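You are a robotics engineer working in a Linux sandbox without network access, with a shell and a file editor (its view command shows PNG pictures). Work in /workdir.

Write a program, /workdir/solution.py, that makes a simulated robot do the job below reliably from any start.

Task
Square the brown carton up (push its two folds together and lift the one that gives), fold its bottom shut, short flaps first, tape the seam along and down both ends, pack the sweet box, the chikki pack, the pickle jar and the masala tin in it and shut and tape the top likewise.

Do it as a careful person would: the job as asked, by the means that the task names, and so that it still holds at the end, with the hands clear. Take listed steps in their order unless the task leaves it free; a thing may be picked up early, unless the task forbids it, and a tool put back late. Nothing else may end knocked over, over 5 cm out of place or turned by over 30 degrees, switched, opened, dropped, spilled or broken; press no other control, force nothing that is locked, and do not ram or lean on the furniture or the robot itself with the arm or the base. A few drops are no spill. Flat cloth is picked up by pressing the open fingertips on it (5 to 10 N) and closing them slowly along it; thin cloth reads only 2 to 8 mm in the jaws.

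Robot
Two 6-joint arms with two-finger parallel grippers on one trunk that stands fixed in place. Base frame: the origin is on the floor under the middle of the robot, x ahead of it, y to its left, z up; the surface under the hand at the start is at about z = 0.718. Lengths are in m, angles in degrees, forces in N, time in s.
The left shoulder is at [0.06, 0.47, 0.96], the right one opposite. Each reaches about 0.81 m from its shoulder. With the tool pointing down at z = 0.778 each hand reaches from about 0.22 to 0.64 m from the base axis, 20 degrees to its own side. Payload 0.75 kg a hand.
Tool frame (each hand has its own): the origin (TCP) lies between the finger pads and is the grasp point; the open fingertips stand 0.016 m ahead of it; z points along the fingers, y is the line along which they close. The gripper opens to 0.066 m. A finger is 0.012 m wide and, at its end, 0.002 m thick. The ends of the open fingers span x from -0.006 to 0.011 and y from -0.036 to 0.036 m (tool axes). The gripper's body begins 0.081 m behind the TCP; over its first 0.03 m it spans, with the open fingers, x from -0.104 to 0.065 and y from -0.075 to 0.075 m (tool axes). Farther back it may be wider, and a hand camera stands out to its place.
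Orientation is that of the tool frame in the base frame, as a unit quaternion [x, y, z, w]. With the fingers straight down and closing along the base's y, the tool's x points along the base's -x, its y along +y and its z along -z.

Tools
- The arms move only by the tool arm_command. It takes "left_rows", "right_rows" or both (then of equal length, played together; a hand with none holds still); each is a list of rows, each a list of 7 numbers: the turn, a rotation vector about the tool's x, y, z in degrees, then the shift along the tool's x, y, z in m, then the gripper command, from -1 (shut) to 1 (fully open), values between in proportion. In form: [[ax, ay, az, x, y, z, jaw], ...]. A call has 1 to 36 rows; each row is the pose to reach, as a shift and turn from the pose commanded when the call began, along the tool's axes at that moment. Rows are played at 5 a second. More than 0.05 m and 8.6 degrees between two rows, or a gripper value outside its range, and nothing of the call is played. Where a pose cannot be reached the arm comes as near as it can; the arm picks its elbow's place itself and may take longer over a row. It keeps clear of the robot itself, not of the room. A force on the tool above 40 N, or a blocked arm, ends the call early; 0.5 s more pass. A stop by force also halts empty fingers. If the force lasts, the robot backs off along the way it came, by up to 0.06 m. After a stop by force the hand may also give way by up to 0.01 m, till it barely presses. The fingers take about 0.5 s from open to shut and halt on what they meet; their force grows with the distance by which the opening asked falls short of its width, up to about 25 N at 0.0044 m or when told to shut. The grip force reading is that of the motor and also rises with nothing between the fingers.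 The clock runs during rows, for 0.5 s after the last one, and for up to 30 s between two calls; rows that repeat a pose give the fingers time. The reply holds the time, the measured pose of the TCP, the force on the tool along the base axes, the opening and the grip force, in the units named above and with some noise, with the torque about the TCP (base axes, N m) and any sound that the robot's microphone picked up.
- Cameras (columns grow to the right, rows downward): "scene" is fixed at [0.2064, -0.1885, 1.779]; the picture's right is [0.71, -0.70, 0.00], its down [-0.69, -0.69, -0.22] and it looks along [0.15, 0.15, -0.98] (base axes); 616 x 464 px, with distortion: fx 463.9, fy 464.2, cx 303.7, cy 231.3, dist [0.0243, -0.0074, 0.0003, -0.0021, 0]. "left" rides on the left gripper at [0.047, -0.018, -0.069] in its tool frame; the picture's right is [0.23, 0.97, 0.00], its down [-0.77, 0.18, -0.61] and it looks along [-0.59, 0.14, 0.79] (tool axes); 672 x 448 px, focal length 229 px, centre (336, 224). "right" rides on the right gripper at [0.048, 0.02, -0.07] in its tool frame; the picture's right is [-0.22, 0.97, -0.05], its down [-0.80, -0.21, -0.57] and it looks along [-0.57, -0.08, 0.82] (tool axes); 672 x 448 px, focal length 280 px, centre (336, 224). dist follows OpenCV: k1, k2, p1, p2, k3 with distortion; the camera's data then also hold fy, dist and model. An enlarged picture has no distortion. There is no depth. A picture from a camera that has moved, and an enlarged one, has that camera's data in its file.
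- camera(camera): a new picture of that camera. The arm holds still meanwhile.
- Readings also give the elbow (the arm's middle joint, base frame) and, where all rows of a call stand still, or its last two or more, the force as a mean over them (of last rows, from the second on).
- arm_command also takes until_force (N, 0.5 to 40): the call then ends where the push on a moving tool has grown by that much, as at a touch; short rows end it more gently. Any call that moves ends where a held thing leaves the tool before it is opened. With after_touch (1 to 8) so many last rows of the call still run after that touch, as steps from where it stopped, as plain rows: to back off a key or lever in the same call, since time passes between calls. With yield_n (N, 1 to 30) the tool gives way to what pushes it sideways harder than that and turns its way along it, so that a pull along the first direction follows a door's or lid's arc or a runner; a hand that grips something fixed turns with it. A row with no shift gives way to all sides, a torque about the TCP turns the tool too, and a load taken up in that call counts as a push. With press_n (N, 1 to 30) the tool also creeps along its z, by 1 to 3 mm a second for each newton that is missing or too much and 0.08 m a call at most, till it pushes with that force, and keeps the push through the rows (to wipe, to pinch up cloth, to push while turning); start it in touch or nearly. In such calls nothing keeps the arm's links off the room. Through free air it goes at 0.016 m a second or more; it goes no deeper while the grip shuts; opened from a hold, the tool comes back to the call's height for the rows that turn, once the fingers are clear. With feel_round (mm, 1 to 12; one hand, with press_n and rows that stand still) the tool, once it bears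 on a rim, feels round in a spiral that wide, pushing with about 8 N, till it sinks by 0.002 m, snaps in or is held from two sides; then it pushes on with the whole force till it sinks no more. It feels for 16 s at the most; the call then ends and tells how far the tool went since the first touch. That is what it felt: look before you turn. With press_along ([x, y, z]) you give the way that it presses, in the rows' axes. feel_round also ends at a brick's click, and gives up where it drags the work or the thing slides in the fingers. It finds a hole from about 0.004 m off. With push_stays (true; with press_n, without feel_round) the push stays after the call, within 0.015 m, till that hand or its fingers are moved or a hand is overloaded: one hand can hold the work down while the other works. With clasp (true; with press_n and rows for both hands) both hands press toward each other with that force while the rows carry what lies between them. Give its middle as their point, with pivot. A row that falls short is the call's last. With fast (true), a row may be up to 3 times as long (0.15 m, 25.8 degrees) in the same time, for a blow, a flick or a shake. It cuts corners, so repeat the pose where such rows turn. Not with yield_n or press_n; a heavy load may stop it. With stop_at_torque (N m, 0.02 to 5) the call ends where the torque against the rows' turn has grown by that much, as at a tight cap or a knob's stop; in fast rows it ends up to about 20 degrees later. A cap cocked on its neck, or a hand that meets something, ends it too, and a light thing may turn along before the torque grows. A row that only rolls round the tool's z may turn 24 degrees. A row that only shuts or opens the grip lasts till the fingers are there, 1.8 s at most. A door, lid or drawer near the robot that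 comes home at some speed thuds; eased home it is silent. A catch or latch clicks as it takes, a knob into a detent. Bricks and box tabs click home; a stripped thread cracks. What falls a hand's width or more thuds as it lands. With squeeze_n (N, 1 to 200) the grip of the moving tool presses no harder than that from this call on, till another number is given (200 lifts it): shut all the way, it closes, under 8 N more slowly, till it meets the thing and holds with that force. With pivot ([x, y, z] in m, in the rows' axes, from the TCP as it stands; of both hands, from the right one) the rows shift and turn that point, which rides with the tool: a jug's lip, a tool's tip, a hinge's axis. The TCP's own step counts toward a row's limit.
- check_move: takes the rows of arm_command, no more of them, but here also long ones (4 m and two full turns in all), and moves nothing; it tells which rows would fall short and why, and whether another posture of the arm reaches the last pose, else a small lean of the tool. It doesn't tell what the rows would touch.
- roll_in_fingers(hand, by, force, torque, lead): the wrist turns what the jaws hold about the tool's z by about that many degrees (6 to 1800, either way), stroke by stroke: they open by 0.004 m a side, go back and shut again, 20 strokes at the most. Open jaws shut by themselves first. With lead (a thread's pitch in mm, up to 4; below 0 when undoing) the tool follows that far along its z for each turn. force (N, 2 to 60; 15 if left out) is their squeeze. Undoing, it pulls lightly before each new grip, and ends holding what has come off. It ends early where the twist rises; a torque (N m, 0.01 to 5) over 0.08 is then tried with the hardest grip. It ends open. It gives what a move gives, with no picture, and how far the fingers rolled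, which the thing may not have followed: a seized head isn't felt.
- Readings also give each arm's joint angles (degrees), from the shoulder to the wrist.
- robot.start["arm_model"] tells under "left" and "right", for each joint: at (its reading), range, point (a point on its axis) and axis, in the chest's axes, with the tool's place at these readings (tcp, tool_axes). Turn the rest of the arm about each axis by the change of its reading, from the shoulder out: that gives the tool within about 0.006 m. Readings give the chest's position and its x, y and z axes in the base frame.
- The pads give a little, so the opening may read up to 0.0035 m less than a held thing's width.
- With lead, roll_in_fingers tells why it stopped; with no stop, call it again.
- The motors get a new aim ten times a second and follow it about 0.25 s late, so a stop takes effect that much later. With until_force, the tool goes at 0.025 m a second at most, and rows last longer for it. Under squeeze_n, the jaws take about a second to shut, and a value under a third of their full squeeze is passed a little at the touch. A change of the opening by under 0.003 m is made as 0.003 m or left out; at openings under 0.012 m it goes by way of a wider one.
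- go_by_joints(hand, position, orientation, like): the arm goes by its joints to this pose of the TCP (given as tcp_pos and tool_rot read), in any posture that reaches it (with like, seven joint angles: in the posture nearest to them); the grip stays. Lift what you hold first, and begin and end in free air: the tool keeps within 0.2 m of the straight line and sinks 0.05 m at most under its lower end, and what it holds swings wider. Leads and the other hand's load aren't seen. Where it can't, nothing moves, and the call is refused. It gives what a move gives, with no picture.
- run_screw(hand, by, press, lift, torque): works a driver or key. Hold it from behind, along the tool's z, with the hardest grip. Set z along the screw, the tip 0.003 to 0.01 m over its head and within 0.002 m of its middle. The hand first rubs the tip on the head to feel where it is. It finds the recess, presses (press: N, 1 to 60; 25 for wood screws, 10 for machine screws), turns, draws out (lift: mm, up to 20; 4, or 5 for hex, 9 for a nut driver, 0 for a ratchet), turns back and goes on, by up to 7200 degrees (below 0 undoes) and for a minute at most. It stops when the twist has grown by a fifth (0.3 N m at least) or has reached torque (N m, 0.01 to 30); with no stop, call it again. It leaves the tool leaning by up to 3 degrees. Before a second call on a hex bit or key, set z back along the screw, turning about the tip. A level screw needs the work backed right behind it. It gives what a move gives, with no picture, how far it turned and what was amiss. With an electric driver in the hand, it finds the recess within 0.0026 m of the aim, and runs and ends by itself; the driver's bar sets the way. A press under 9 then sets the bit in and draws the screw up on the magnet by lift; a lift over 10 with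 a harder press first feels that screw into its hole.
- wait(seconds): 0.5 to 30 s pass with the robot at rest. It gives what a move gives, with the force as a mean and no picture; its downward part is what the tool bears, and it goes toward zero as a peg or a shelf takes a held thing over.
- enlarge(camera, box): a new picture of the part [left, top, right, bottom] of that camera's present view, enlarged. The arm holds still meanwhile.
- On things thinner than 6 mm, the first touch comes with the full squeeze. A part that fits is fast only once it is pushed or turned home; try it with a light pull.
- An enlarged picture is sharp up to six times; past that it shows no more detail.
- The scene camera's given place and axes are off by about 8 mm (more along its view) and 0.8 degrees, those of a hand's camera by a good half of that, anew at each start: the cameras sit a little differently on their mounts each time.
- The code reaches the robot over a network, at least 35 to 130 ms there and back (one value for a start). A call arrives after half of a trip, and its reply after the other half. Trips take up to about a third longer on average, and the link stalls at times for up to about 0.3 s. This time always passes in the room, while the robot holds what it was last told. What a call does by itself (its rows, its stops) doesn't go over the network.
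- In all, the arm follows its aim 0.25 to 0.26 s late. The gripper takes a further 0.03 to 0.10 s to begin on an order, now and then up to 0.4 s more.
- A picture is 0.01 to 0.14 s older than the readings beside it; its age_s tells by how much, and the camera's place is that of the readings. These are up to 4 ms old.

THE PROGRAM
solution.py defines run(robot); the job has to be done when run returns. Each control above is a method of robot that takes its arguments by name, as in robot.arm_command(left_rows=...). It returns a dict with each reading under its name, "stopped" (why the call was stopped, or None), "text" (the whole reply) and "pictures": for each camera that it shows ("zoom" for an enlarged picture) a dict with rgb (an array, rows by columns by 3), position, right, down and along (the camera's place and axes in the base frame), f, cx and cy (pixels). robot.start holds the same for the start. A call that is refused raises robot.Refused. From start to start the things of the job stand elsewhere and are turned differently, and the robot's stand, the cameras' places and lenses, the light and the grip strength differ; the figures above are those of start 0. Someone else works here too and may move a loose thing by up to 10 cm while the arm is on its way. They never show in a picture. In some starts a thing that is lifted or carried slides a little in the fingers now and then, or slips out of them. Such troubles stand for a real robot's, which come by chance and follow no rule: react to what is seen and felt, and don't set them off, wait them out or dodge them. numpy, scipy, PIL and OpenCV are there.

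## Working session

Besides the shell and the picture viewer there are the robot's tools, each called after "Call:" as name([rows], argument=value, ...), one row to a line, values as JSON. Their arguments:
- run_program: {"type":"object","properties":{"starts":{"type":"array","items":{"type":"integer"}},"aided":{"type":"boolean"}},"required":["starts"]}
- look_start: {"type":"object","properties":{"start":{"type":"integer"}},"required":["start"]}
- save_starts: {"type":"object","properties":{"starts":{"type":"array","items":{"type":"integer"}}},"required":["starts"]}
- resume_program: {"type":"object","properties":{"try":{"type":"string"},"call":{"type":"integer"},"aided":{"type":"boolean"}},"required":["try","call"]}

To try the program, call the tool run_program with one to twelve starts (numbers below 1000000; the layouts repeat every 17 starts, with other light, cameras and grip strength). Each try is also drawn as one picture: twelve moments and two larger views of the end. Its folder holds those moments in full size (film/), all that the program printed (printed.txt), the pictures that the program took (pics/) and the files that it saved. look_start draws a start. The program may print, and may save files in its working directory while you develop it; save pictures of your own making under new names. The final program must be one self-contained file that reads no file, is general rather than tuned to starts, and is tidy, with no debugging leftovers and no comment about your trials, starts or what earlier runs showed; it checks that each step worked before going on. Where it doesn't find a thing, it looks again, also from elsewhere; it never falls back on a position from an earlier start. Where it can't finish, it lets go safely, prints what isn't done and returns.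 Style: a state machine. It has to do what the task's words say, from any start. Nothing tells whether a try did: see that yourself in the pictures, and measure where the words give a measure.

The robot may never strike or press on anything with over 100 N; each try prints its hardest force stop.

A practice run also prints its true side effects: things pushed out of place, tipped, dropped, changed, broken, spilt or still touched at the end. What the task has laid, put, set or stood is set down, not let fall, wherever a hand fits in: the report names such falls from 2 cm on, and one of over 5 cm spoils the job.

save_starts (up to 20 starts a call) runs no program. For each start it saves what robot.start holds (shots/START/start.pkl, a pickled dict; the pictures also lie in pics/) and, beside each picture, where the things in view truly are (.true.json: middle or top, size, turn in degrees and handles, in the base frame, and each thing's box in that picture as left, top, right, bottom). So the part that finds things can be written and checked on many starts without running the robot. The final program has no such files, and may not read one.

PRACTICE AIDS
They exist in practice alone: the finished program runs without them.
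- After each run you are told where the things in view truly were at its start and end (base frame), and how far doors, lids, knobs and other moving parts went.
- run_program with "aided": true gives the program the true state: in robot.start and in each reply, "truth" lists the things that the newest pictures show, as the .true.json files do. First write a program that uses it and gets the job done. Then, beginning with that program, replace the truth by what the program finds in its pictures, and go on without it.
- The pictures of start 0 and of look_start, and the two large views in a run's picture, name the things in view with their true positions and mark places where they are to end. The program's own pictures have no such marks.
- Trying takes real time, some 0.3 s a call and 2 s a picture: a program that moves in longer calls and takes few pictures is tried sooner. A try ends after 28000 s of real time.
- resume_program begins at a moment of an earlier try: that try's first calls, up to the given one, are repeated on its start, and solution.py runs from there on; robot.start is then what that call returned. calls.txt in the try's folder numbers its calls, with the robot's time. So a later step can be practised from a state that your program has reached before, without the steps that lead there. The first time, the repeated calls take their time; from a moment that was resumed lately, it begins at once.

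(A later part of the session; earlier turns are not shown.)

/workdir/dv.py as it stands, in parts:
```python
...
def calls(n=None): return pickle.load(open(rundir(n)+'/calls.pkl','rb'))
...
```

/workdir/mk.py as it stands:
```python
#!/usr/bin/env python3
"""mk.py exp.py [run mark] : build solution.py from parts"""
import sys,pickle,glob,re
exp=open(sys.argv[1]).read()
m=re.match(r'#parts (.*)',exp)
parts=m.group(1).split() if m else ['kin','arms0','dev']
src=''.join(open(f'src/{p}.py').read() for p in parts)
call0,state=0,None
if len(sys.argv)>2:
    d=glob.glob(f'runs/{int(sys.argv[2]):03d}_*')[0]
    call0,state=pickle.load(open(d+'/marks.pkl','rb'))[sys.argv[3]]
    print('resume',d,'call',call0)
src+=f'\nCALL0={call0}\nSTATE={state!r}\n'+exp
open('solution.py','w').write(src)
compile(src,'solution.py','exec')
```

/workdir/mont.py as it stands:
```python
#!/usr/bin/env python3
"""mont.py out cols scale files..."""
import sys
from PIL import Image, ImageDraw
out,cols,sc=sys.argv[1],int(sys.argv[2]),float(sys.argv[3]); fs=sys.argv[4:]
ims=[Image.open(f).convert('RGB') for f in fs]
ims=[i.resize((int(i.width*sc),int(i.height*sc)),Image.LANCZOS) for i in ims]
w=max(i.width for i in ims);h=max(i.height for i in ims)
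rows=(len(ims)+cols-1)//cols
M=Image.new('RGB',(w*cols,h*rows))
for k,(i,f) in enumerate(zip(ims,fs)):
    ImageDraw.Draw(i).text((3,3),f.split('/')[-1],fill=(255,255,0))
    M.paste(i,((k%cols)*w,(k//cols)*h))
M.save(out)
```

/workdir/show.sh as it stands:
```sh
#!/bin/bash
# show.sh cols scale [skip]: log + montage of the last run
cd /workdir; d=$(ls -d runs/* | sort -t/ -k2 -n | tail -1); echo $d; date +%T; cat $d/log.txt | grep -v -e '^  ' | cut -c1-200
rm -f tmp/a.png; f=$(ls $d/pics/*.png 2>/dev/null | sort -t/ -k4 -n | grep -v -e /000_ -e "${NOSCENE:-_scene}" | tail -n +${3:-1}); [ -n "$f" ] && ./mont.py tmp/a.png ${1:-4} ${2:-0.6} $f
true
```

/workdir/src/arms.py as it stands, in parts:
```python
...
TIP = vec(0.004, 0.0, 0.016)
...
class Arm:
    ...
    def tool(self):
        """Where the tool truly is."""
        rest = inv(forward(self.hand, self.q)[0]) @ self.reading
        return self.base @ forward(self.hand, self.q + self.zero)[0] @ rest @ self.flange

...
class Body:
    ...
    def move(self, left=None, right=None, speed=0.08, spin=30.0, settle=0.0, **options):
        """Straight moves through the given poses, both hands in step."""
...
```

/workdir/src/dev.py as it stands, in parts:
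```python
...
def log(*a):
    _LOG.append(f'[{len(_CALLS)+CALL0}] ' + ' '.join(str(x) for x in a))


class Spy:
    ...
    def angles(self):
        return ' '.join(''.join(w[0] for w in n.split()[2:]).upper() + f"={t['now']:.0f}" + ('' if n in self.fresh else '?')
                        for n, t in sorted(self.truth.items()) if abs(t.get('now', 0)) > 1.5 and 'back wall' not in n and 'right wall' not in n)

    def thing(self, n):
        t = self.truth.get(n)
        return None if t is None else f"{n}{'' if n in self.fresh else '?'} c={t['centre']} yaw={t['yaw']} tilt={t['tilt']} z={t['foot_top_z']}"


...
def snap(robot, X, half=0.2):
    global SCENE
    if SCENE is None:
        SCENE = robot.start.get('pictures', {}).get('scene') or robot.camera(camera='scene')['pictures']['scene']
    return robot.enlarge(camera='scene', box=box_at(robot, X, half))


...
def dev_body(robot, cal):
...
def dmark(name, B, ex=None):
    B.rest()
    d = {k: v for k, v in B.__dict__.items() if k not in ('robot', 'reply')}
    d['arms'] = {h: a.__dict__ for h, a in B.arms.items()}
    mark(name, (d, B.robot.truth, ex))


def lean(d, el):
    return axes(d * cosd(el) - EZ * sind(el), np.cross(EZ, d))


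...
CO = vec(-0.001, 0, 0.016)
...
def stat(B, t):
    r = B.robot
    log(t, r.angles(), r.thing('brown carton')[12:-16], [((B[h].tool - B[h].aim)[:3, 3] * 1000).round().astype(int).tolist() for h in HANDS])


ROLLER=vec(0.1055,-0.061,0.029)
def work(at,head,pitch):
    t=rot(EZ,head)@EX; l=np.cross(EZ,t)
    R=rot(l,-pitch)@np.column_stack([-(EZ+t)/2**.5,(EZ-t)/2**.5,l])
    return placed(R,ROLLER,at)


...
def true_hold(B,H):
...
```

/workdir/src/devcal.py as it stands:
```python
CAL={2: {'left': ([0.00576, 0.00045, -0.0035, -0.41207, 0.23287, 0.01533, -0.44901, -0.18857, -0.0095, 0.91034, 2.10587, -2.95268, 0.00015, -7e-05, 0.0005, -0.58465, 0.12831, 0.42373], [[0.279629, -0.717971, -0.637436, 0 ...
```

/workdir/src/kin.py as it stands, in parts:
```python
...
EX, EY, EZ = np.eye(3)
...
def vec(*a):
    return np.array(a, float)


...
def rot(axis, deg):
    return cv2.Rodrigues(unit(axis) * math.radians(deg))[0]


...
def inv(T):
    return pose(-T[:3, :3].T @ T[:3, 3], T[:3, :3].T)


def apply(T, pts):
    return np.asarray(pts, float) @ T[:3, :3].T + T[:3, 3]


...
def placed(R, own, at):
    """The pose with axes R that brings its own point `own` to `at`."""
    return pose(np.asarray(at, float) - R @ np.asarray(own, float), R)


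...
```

Call:
resume_program(try="045_start2", call=196, aided=true)

```text
start 2: the program ran to its end; ended at 416 s after 20 calls; force stops 0; side effects: carton front bottom is still touched; tape gun is still touched; picture: runs/047_start2/film.png
truly, at the start (base frame, m): brown carton middle [0.467, -0.07, 0.713], turned -84.0 degrees; sweet box middle [0.398, 0.142, 0.728], turned 170.0 degrees; brown carton inside top [0.418, -0.075, 0.79], turned -84.0 degrees; chikki pack middle [0.403, 0.253, 0.725], turned 167.0 degrees; pickle jar middle [0.271, 0.347, 0.74], turned 69.0 degrees; masala tin middle [0.287, 0.13, 0.734], turned -77.0 degrees; brown carton front bottom flap middle [0.374, -0.079, 0.713], turned to 0.0 degrees (shut 90.0, open 0.0); brown carton left bottom flap middle [0.374, -0.044, 0.719], turned to 0.0 degrees (shut 90.0, open 0.0); brown carton back bottom flap middle [0.388, -0.229, 0.722], turned to 0.0 degrees (shut 90.0, open 0.0); brown carton left wall middle [0.464, -0.035, 0.719], turned to 2.0 degrees (shut 90.0, open 0.0); brown carton back wall middle [0.482, -0.22, 0.722], turned to 178.0 degrees (shut 90.0, open 0.0); brown carton left top flap middle [0.553, -0.027, 0.719], turned to 0.0 degrees (shut 90.0, open 0.0); brown carton front top flap middle [0.561, -0.061, 0.713], turned to 0.0 degrees (shut 90.0, open 0.0); brown carton back top flap middle [0.575, -0.21, 0.722], turned to 0.0 degrees (shut 90.0, open 0.0); red tape gun middle [0.501, -0.437, 0.74], turned 9.0 degrees
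truly, at the end (base frame, m): brown carton middle [0.364, -0.144, 0.843], turned -16.0 degrees; sweet box middle [0.442, 0.485, 0.728], turned 90.0 degrees; brown carton inside top [0.385, -0.069, 0.892], turned -16.0 degrees; chikki pack middle [0.55, 0.484, 0.725], turned 90.0 degrees; pickle jar middle [0.271, 0.347, 0.74], turned 69.0 degrees; masala tin middle [0.317, 0.482, 0.734], turned -47.0 degrees; brown carton back bottom flap middle [0.402, -0.034, 0.897], turned to 90.5 degrees (shut 90.0, open 0.0); brown carton left bottom flap middle [0.316, -0.051, 0.884], turned to 104.7 degrees (shut 90.0, open 0.0); brown carton front bottom flap middle [0.375, -0.106, 0.898], turned to 90.7 degrees (shut 90.0, open 0.0); red tape gun middle [0.472, -0.098, 1.075], turned -124.0 degrees; brown carton back wall middle [0.412, 0.002, 0.842], turned to 92.6 degrees (shut 90.0, open 0.0); brown carton left wall middle [0.281, -0.04, 0.842], turned to 87.4 degrees (shut 90.0, open 0.0); brown carton right bottom flap middle [0.46, -0.089, 0.889], turned to 97.8 degrees (shut 90.0, open 0.0); brown carton left top flap middle [0.281, -0.04, 0.752], turned to 0.1 degrees (shut 90.0, open 0.0)
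truly, parts that move: brown carton front bottom flap turns from 90 (shut) to 0 (open) degrees: 0 at the start, 0 to 90.7 on the way, 90.7 at the end; brown carton left bottom flap turns from 90 (shut) to 0 (open) degrees: 0 at the start, 0 to 104.7 on the way, 104.7 at the end; brown carton back bottom flap turns from 90 (shut) to 0 (open) degrees: 0 at the start, 0 to 90.5 on the way, 90.5 at the end; brown carton left wall turns from 90 (shut) to 0 (open) degrees: 2 at the start, 2 to 87.4 on the way, 87.4 at the end; brown carton back wall turns from 90 (shut) to 0 (open) degrees: 178 at the start, 92.6 to 178 on the way, 92.6 at the end; brown carton left top flap turns from 90 (shut) to 0 (open) degrees: 0 at the start, 0 to 0.1 on the way, 0.1 at the end; brown carton front top flap turns from 90 (shut) to 0 (open) degrees: 0 at the start, 0 to 0 on the way, 0 at the end; brown carton back top flap turns from 90 (shut) to 0 (open) degrees: 0 at the start, 0 to 0 on the way, 0 at the end
```

```bash
cd /workdir && ./show.sh 4 0.6 | sed 's/LBF.*//'
```

```text
runs/047_start2
10:58:56
[197] (50, 35, 20, 0, 0) [49. -2. 33.] [-11. -12. -13.] 86
[197] hold [ 2.1 -0.1  1.9  0.2 -4.4  0.4] 0.7 86
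[198] (80, 25, 20, 0, 0) [78. -1. 26.] [1. 1. 2.] 90
[199] TEXT heard: rip
[199] (80, 14, 20, 8, 0) [81. -2. 11.] [ 2.  4. 13.] 89
[200] (75, 14, 20, 8, 2) [79. -3. 11.] [10. 11.  7.] 91
[201] (70, 14, 20, 8, 4) [74. -3. 11.] [10.  9.  9.] 92
[202] (65, 14, 20, 8, 7) [69. -3. 12.] [9. 9. 8.] 95
[203] TEXT heard: rip
[203] (45, 14, 20, 8, 3) [50. -4. 10.] [-6. -8. -0.] 90
[205] TEXT heard: rip
[205] (35, 35, 20, 0, 0) [33. -2. 32.] [ -8. -12. -11.] 89
[207] (50, 35, 45, 0, 0) [49. -2. 34.] [-17. -10. -13.] 89
[207] hold [ 0.3 -0.2 -0.2  0.  -0.9 -0.1] 0.5 89
[208] (80, 25, 45, 0, 0) [78. -3. 24.] [-19. -10. -13.] 89
[209] TEXT heard: rip
[209] (80, 14, 45, 8, 0) [83. -4. 11.] [18.  9. 11.] 88
[210] (75, 14, 45, 8, 2) [81. -4. 11.] [16.  9.  9.] 90
[211] (70, 14, 45, 8, 4) [75. -4. 11.] [17.  8. 11.] 92
[212] (65, 14, 45, 8, 7) [71. -3. 12.] [15.  7.  9.] 94
[213] TEXT heard: rip, rip
[213] (45, 14, 45, 8, 3) [51. -3. 10.] [-10.  -8.   0.] 89
[215] (35, 35, 45, 0, 0) [35. -2. 34.] [-15. -11. -13.] 87
[216] dict_keys(['stopped', 'text', 'time_s', 'left_tcp_pos', 'left_tool_rot', 'left_wrist_force', 'left_ft_torque', 'left_grip_width', 'left_grasp_force', 'left_joint angles', 'left_elbow', 'right_tc
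```

View /workdir/tmp/a.png

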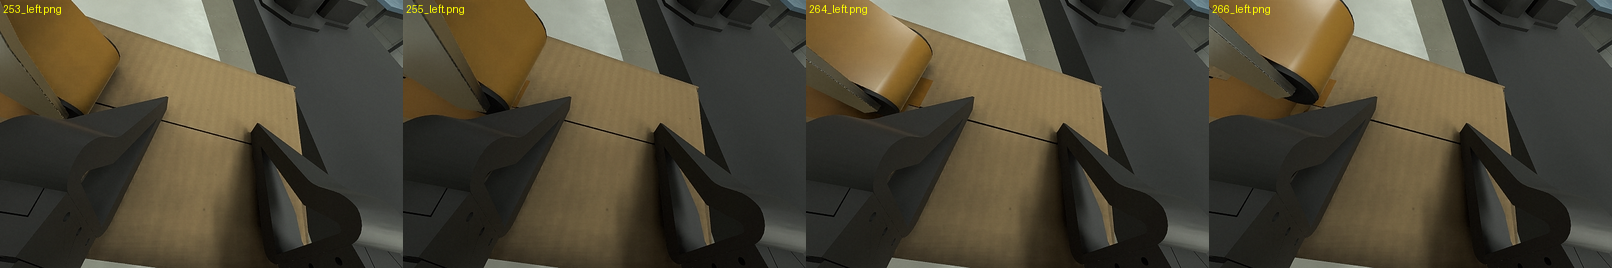

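```bash
cd /workdir
./mont.py tmp/a.png 2 1 runs/047_start2/pics/2*_left.png; grep -n -i -e rip -e tape runs/047_start2/calls.txt | head; python3 - <<'E'
import pickle
C=pickle.load(open('/workdir/runs/047_start2/calls.pkl','rb'))
print([k for k in C[2][2] if not k.startswith(('left','right'))], [l for l in C[2][2]['text'].split('\n') if not l.startswith(('left_','right_'))])
E
```

```text
['stopped', 'text', 'time_s', 'chest position', 'chest axes', 'heard', 'truth', 'pictures'] ['time_s: 387.8', "right joints allow a turn about the tool's z of: [210.0, -130.0]", 'chest position: [-0.0004, 0.0002, 0.9599]', 'chest axes: [[1.0, 0.0, 0.0004], [0.0, 1.0, -0.0001], [-0.0004, 0.0001, 1.0]]', 'heard: rip']
```

View /workdir/tmp/a.png

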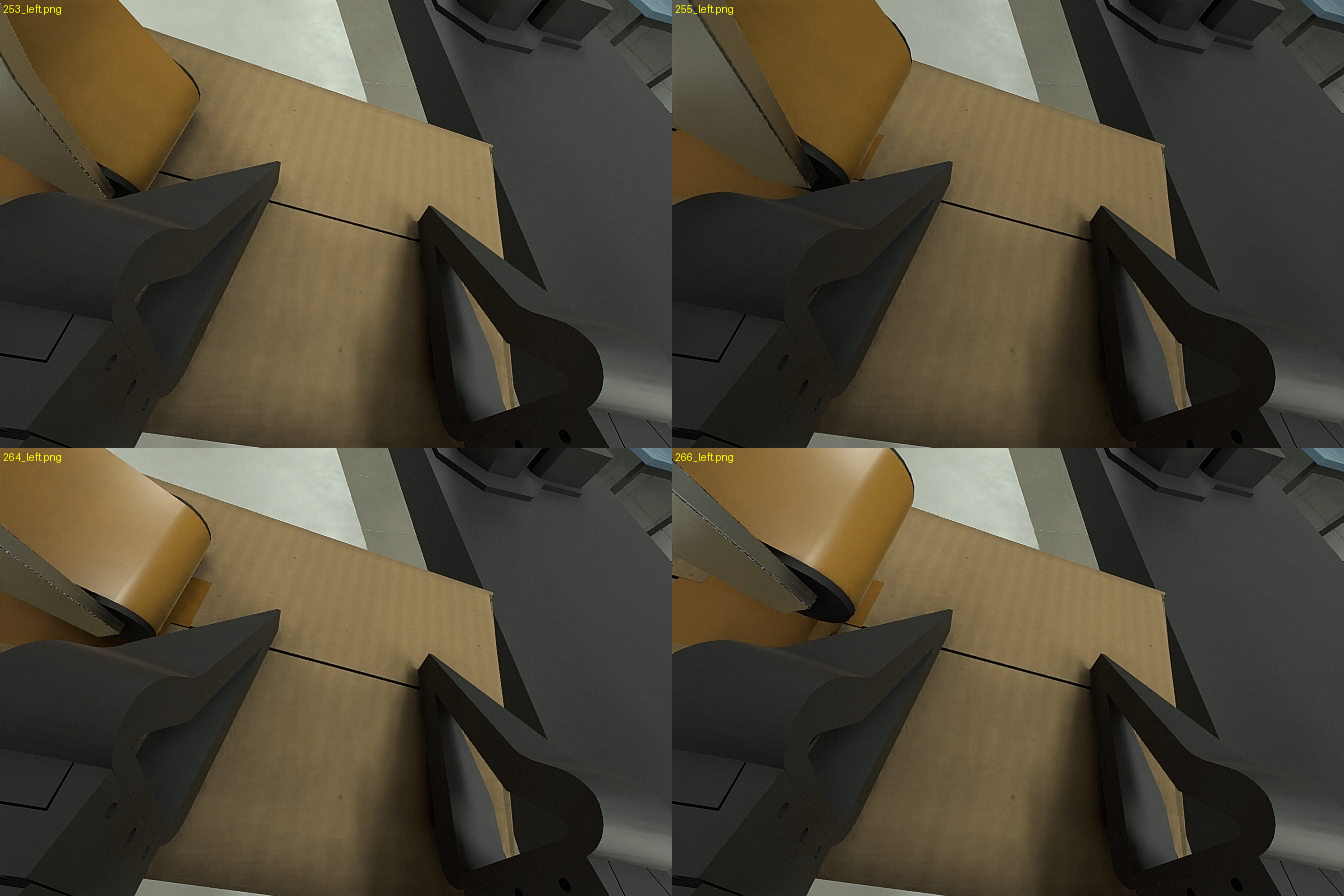

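```bash
cd /workdir && cat > exp/e28.py <<'E'
#parts kin vis arms dev devcal
def main(robot):
    cal=CAL[2]; B,(K,H,G)=dev_body(robot,cal); zt=B.table
    def W(x,z,pitch,*_): return K@work(vec(x/1000,0,z/1000),180,pitch)@H
    def L(y,z,el,*_): return K@placed(lean(-EY,el)@rot(EZ,180),CO,(-0.03,y/1000,z/1000))
    def go(*a,speed=0.03):
        B['right'].push=(K[:3,:3]@vec(a[3],0,a[4]),apply(inv(H),ROLLER))
        B.move(right=W(*a),speed=speed,spin=20); r=B['right']
        log(a,(apply(inv(K)@r.tool@inv(H),ROLLER)*1000).round(),robot.truth['red tape gun']['tilt'],robot.angles().split('LBF')[0],robot.thing('brown carton')[12:-24])
    go(150,10,25,0,0); go(140,-45,38,0,0)
    if robot.fresh: H=true_hold(B,H)
    for a in [(135,-45,38,0,0),(126,-45,38,-5,0),(126,-25,38,-5,0),(126,0,35,-5,0),(122,10,30,-3,-3),(112,14,22,0,-6),(80,14,20,0,-6),(45,14,20,0,-6)]: go(*a)
    B['left'].push=(0*EZ,TIP); B.move(left=[L(-5,15,25),L(50,15,30)],speed=0.04); stat(B,'lifted')
    B['left'].push=(-10*EZ,TIP); B.move(left=L(50,2,35),speed=0.03); stat(B,'pressed')
    if robot.fresh: H=true_hold(B,H)
    for a in [(0,14,10,0,-6),(-50,14,0,0,-6),(-108,14,-10,0,-6),(-122,10,-25,3,-3),(-126,-2,-40,5,0),(-126,-25,-40,5,0),(-126,-55,-40,5,0)]: go(*a)
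    robot.camera(camera='left'); dmark('end',B,(K,H,G))
    for a in [(-126,-55,-25,5,0),(-126,-55,-15,5,0),(-126,-55,-5,4,0),(-126,-55,5,3,0),(-130,-55,15,3,0),(-135,-60,25,0,0),(-150,-60,25,0,0),(-150,60,15,0,0)]: go(*a)
    snap(robot,K[:3,3]); dmark('cut',B,(K,H,G))
E
./mk.py exp/e28.py 44 held && python3 dry.py | tail -5
```

```text
resume runs/044_start2 call 183
  tight right slack 28 elbow 98 platform -0.015 after [183] (-126, -25, -40, 5, 0) [-126.   -0
  tight right slack 29 elbow 98 platform -0.007 after [184] MARK end
dry ok
```

Call:
resume_program(try="044_start2", call=183, aided=true)

```text
start 2: the program ran to its end; ended at 423 s after 32 calls; force stops 0; side effects: carton back bottom is still touched; tape gun is still touched; picture: runs/048_start2/film.png
truly, at the start (base frame, m): brown carton middle [0.467, -0.07, 0.713], turned -84.0 degrees; sweet box middle [0.398, 0.142, 0.728], turned 170.0 degrees; brown carton inside top [0.418, -0.075, 0.79], turned -84.0 degrees; chikki pack middle [0.403, 0.253, 0.725], turned 167.0 degrees; pickle jar middle [0.271, 0.347, 0.74], turned 69.0 degrees; masala tin middle [0.287, 0.13, 0.734], turned -77.0 degrees; brown carton front bottom flap middle [0.374, -0.079, 0.713], turned to 0.0 degrees (shut 90.0, open 0.0); brown carton left bottom flap middle [0.374, -0.044, 0.719], turned to 0.0 degrees (shut 90.0, open 0.0); brown carton back bottom flap middle [0.388, -0.229, 0.722], turned to 0.0 degrees (shut 90.0, open 0.0); brown carton left wall middle [0.464, -0.035, 0.719], turned to 2.0 degrees (shut 90.0, open 0.0); brown carton back wall middle [0.482, -0.22, 0.722], turned to 178.0 degrees (shut 90.0, open 0.0); brown carton left top flap middle [0.553, -0.027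, 0.719], turned to 0.0 degrees (shut 90.0, open 0.0); brown carton front top flap middle [0.561, -0.061, 0.713], turned to 0.0 degrees (shut 90.0, open 0.0); brown carton back top flap middle [0.575, -0.21, 0.722], turned to 0.0 degrees (shut 90.0, open 0.0); red tape gun middle [0.501, -0.437, 0.74], turned 9.0 degrees
truly, at the end (base frame, m): brown carton middle [0.365, -0.143, 0.843], turned -16.0 degrees; sweet box middle [0.442, 0.485, 0.728], turned 90.0 degrees; brown carton inside top [0.386, -0.068, 0.892], turned -16.0 degrees; chikki pack middle [0.55, 0.484, 0.725], turned 90.0 degrees; pickle jar middle [0.271, 0.347, 0.74], turned 69.0 degrees; masala tin middle [0.317, 0.482, 0.734], turned -47.0 degrees; brown carton back bottom flap middle [0.403, -0.033, 0.897], turned to 90.5 degrees (shut 90.0, open 0.0); red tape gun middle [0.216, -0.021, 1.102], turned -19.0 degrees; brown carton back wall middle [0.413, 0.003, 0.841], turned to 92.6 degrees (shut 90.0, open 0.0); brown carton left bottom flap middle [0.317, -0.051, 0.889], turned to 98.0 degrees (shut 90.0, open 0.0); brown carton front bottom flap middle [0.375, -0.106, 0.898], turned to 90.5 degrees (shut 90.0, open 0.0); brown carton right bottom flap middle [0.461, -0.088, 0.889], turned to 97.8 degrees (shut 90.0, open 0.0); brown carton left wall middle [0.281, -0.039, 0.842], turned to 87.4 degrees (shut 90.0, open 0.0); brown carton right wall middle [0.497, -0.1, 0.842], turned to 87.4 degrees (shut 90.0, open 0.0); brown carton left top flap middle [0.281, -0.04, 0.752], turned to 0.1 degrees (shut 90.0, open 0.0)
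truly, parts that move: brown carton front bottom flap turns from 90 (shut) to 0 (open) degrees: 0 at the start, 0 to 90.5 on the way, 90.5 at the end; brown carton left bottom flap turns from 90 (shut) to 0 (open) degrees: 0 at the start, 0 to 98.2 on the way, 98 at the end; brown carton back bottom flap turns from 90 (shut) to 0 (open) degrees: 0 at the start, 0 to 90.5 on the way, 90.5 at the end; brown carton left wall turns from 90 (shut) to 0 (open) degrees: 2 at the start, 2 to 87.4 on the way, 87.4 at the end; brown carton back wall turns from 90 (shut) to 0 (open) degrees: 178 at the start, 92.6 to 178 on the way, 92.6 at the end; brown carton left top flap turns from 90 (shut) to 0 (open) degrees: 0 at the start, 0 to 0.1 on the way, 0.1 at the end; brown carton front top flap turns from 90 (shut) to 0 (open) degrees: 0 at the start, 0 to 0 on the way, 0 at the end; brown carton back top flap turns from 90 (shut) to 0 (open) degrees: 0 at the start, 0 to 0 on the way, 0 at the end
```

```bash
cd /workdir && ./show.sh 2 0.9
```

```text
runs/048_start2
11:01:09
[184] (150, 10, 25, 0, 0) [149.  -3.   9.] 88 BBF=89 BTF=11? FBF=90   c=[0.364, -0.143, 0.843] yaw=-16.0 
[185] (140, -45, 38, 0, 0) [139.  -2. -45.] 89 BBF=89 BTF=11? FBF=90   c=[0.364, -0.143, 0.843] yaw=-16.0 
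[185] hold [-0.2 -1.4 -1.4  0.3 -1.2  0.2] 0.7 89
[186] (135, -45, 38, 0, 0) [134.  -0. -50.] 90 BBF=89 BTF=11? FBF=90   c=[0.364, -0.142, 0.843] yaw=-16.0 
[187] (126, -45, 38, -5, 0) [122.  -0. -49.] 90 BBF=89 BTF=11? FBF=90   c=[0.364, -0.142, 0.843] yaw=-16.0 
[188] (126, -25, 38, -5, 0) [121.  -2. -31.] 89 BBF=89 BTF=11? FBF=90   c=[0.364, -0.142, 0.843] yaw=-16.0 
[189] (126, 0, 35, -5, 0) [121.  -1.  -7.] 90 BBF=89 BTF=11? FBF=90   c=[0.364, -0.142, 0.843] yaw=-16.0 
[190] (122, 10, 30, -3, -3) [120.  -2.  -1.] 89 BBF=89 BTF=11? FBF=90   c=[0.364, -0.142, 0.843] yaw=-16.0 
[191] (112, 14, 22, 0, -6) [121. -11.  -3.] 88 BBF=89 BTF=11? FBF=90   c=[0.364, -0.142, 0.843] yaw=-16.0 
[192] TEXT heard: rip
[192] (80, 14, 20, 0, -6) [82. -3.  8.] 89 BBF=90 BTF=11? FBF=90   c=[0.364, -0.142, 0.843] yaw=-16.0 
[193] TEXT heard: rip
[193] (45, 14, 20, 0, -6) [47. -2.  8.] 90 BBF=90 BTF=11? FBF=90   c=[0.364, -0.142, 0.843] yaw=-16.0 
[194] lifted BBF=90 BTF=11? FBF=90 LBF=98 LW=87 RBF=98  c=[0.364, -0.143, 0.843] yaw=-16.0 tilt=90  [[0, 0, 1], [1, 0, -6]]
[195] pressed BBF=90 BTF=11? FBF=90 LBF=98 LW=87 RBF=98  c=[0.364, -0.144, 0.843] yaw=-16.0 tilt=90  [[1, 0, -3], [1, 0, -6]]
[195] hold [ 1.2 -0.6 -0.1 -0.2 -0.3  5.7] 2.1 89
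[196] TEXT heard: rip, rip
[196] (0, 14, 10, 0, -6) [ 2. -1. 12.] 89 BBF=90 BTF=11? FBF=90   c=[0.364, -0.143, 0.843] yaw=-16.0 
[197] TEXT heard: rip, rip, rip
[197] (-50, 14, 0, 0, -6) [-48.  -0.  12.] 90 BBF=90 BTF=11? FBF=90   c=[0.364, -0.143, 0.843] yaw=-16.0 
[198] TEXT heard: rip, rip
[198] (-108, 14, -10, 0, -6) [-106.   -3.   11.] 89 BBF=90 BTF=11? FBF=90   c=[0.364, -0.143, 0.843] yaw=-16.0 
[199] (-122, 10, -25, 3, -3) [-121.   -7.    1.] 89 BBF=90 BTF=11? FBF=90   c=[0.365, -0.143, 0.843] yaw=-16.0 
[200] (-126, -2, -40, 5, 0) [-119.   -5.   -3.] 89 BBF=90 BTF=11? FBF=90   c=[0.365, -0.143, 0.843] yaw=-16.0 
[201] (-126, -25, -40, 5, 0) [-120.   -5.  -25.] 89 BBF=90 BTF=11? FBF=90   c=[0.365, -0.143, 0.843] yaw=-16.0 
[202] (-126, -55, -40, 5, 0) [-119.   -5.  -54.] 89 BBF=90 BTF=11? FBF=90   c=[0.365, -0.143, 0.843] yaw=-16.0 
[204] MARK end
[205] (-126, -55, -25, 5, 0) [-118.   -4.  -56.] 89 BBF=90 BTF=11? FBF=90   c=[0.365, -0.143, 0.843] yaw=-16.0 
[206] (-126, -55, -15, 5, 0) [-117.   -3.  -55.] 89 BBF=90 BTF=11? FBF=90   c=[0.365, -0.143, 0.843] yaw=-16.0 
[207] (-126, -55, -5, 4, 0) [-118.   -2.  -54.] 89 BBF=90 BTF=11? FBF=90   c=[0.365, -0.143, 0.843] yaw=-16.0 
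[208] (-126, -55, 5, 3, 0) [-118.   -3.  -57.] 89 BBF=90 BTF=11? FBF=90   c=[0.365, -0.143, 0.843] yaw=-16.0 
[209] (-130, -55, 15, 3, 0) [-127.   -1.  -55.] 89 BBF=90 BTF=11? FBF=90   c=[0.365, -0.143, 0.843] yaw=-16.0 
[210] (-135, -60, 25, 0, 0) [-143.    3.  -56.] 90 BBF=90 BTF=11? FBF=90   c=[0.365, -0.143, 0.843] yaw=-16.0 
[211] (-150, -60, 25, 0, 0) [-151.    1.  -56.] 89 BBF=90 BTF=11? FBF=90   c=[0.365, -0.143, 0.843] yaw=-16.0 
[212] (-150, 60, 15, 0, 0) [-152.   -0.   59.] 89 BBF=90 BTF=11? FBF=90   c=[0.365, -0.143, 0.843] yaw=-16.0 
[215] MARK cut
```

View /workdir/tmp/a.png

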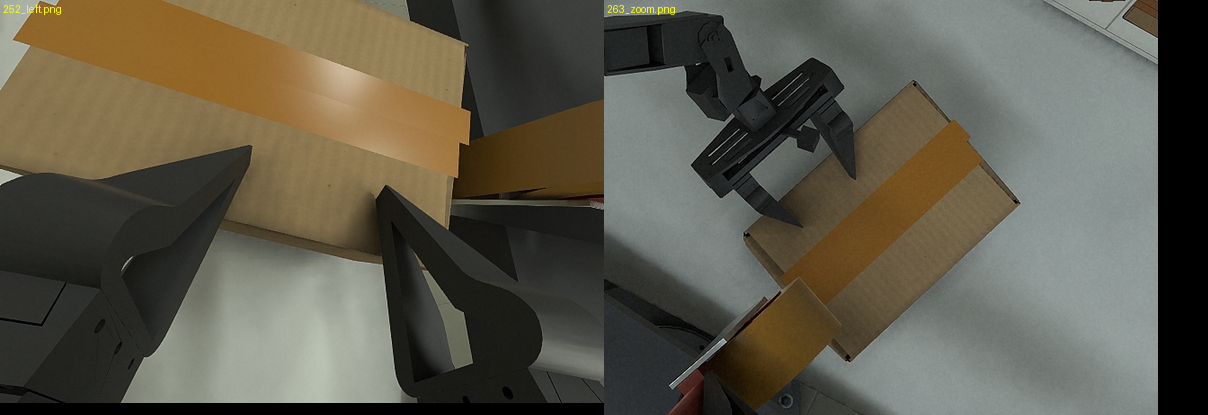

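```bash
cd /workdir && ls exp src tmp | head -120
```

```text
exp:
e1.py
e10.py
e11.py
e12.py
e13.py
e14.py
e15.py
e16.py
e17.py
e18.py
e19.py
e2.py
e20.py
e21.py
e22.py
e23.py
e24.py
e25.py
e26.py
e27.py
e28.py
e3.py
e4.py
e5.py
e6.py
e7.py
e8.py
e9.py

src:
arms.py
arms0.py
dev.py
devcal.py
kin.py
vis.py

tmp:
a.png
b.png
cal1.pkl
cal1.py
cal2.py
dv.py
fing.pkl
fing.py
m0.png
m1.png
m2.png
mounts.pkl
servo.py
t.py
t2.py
```

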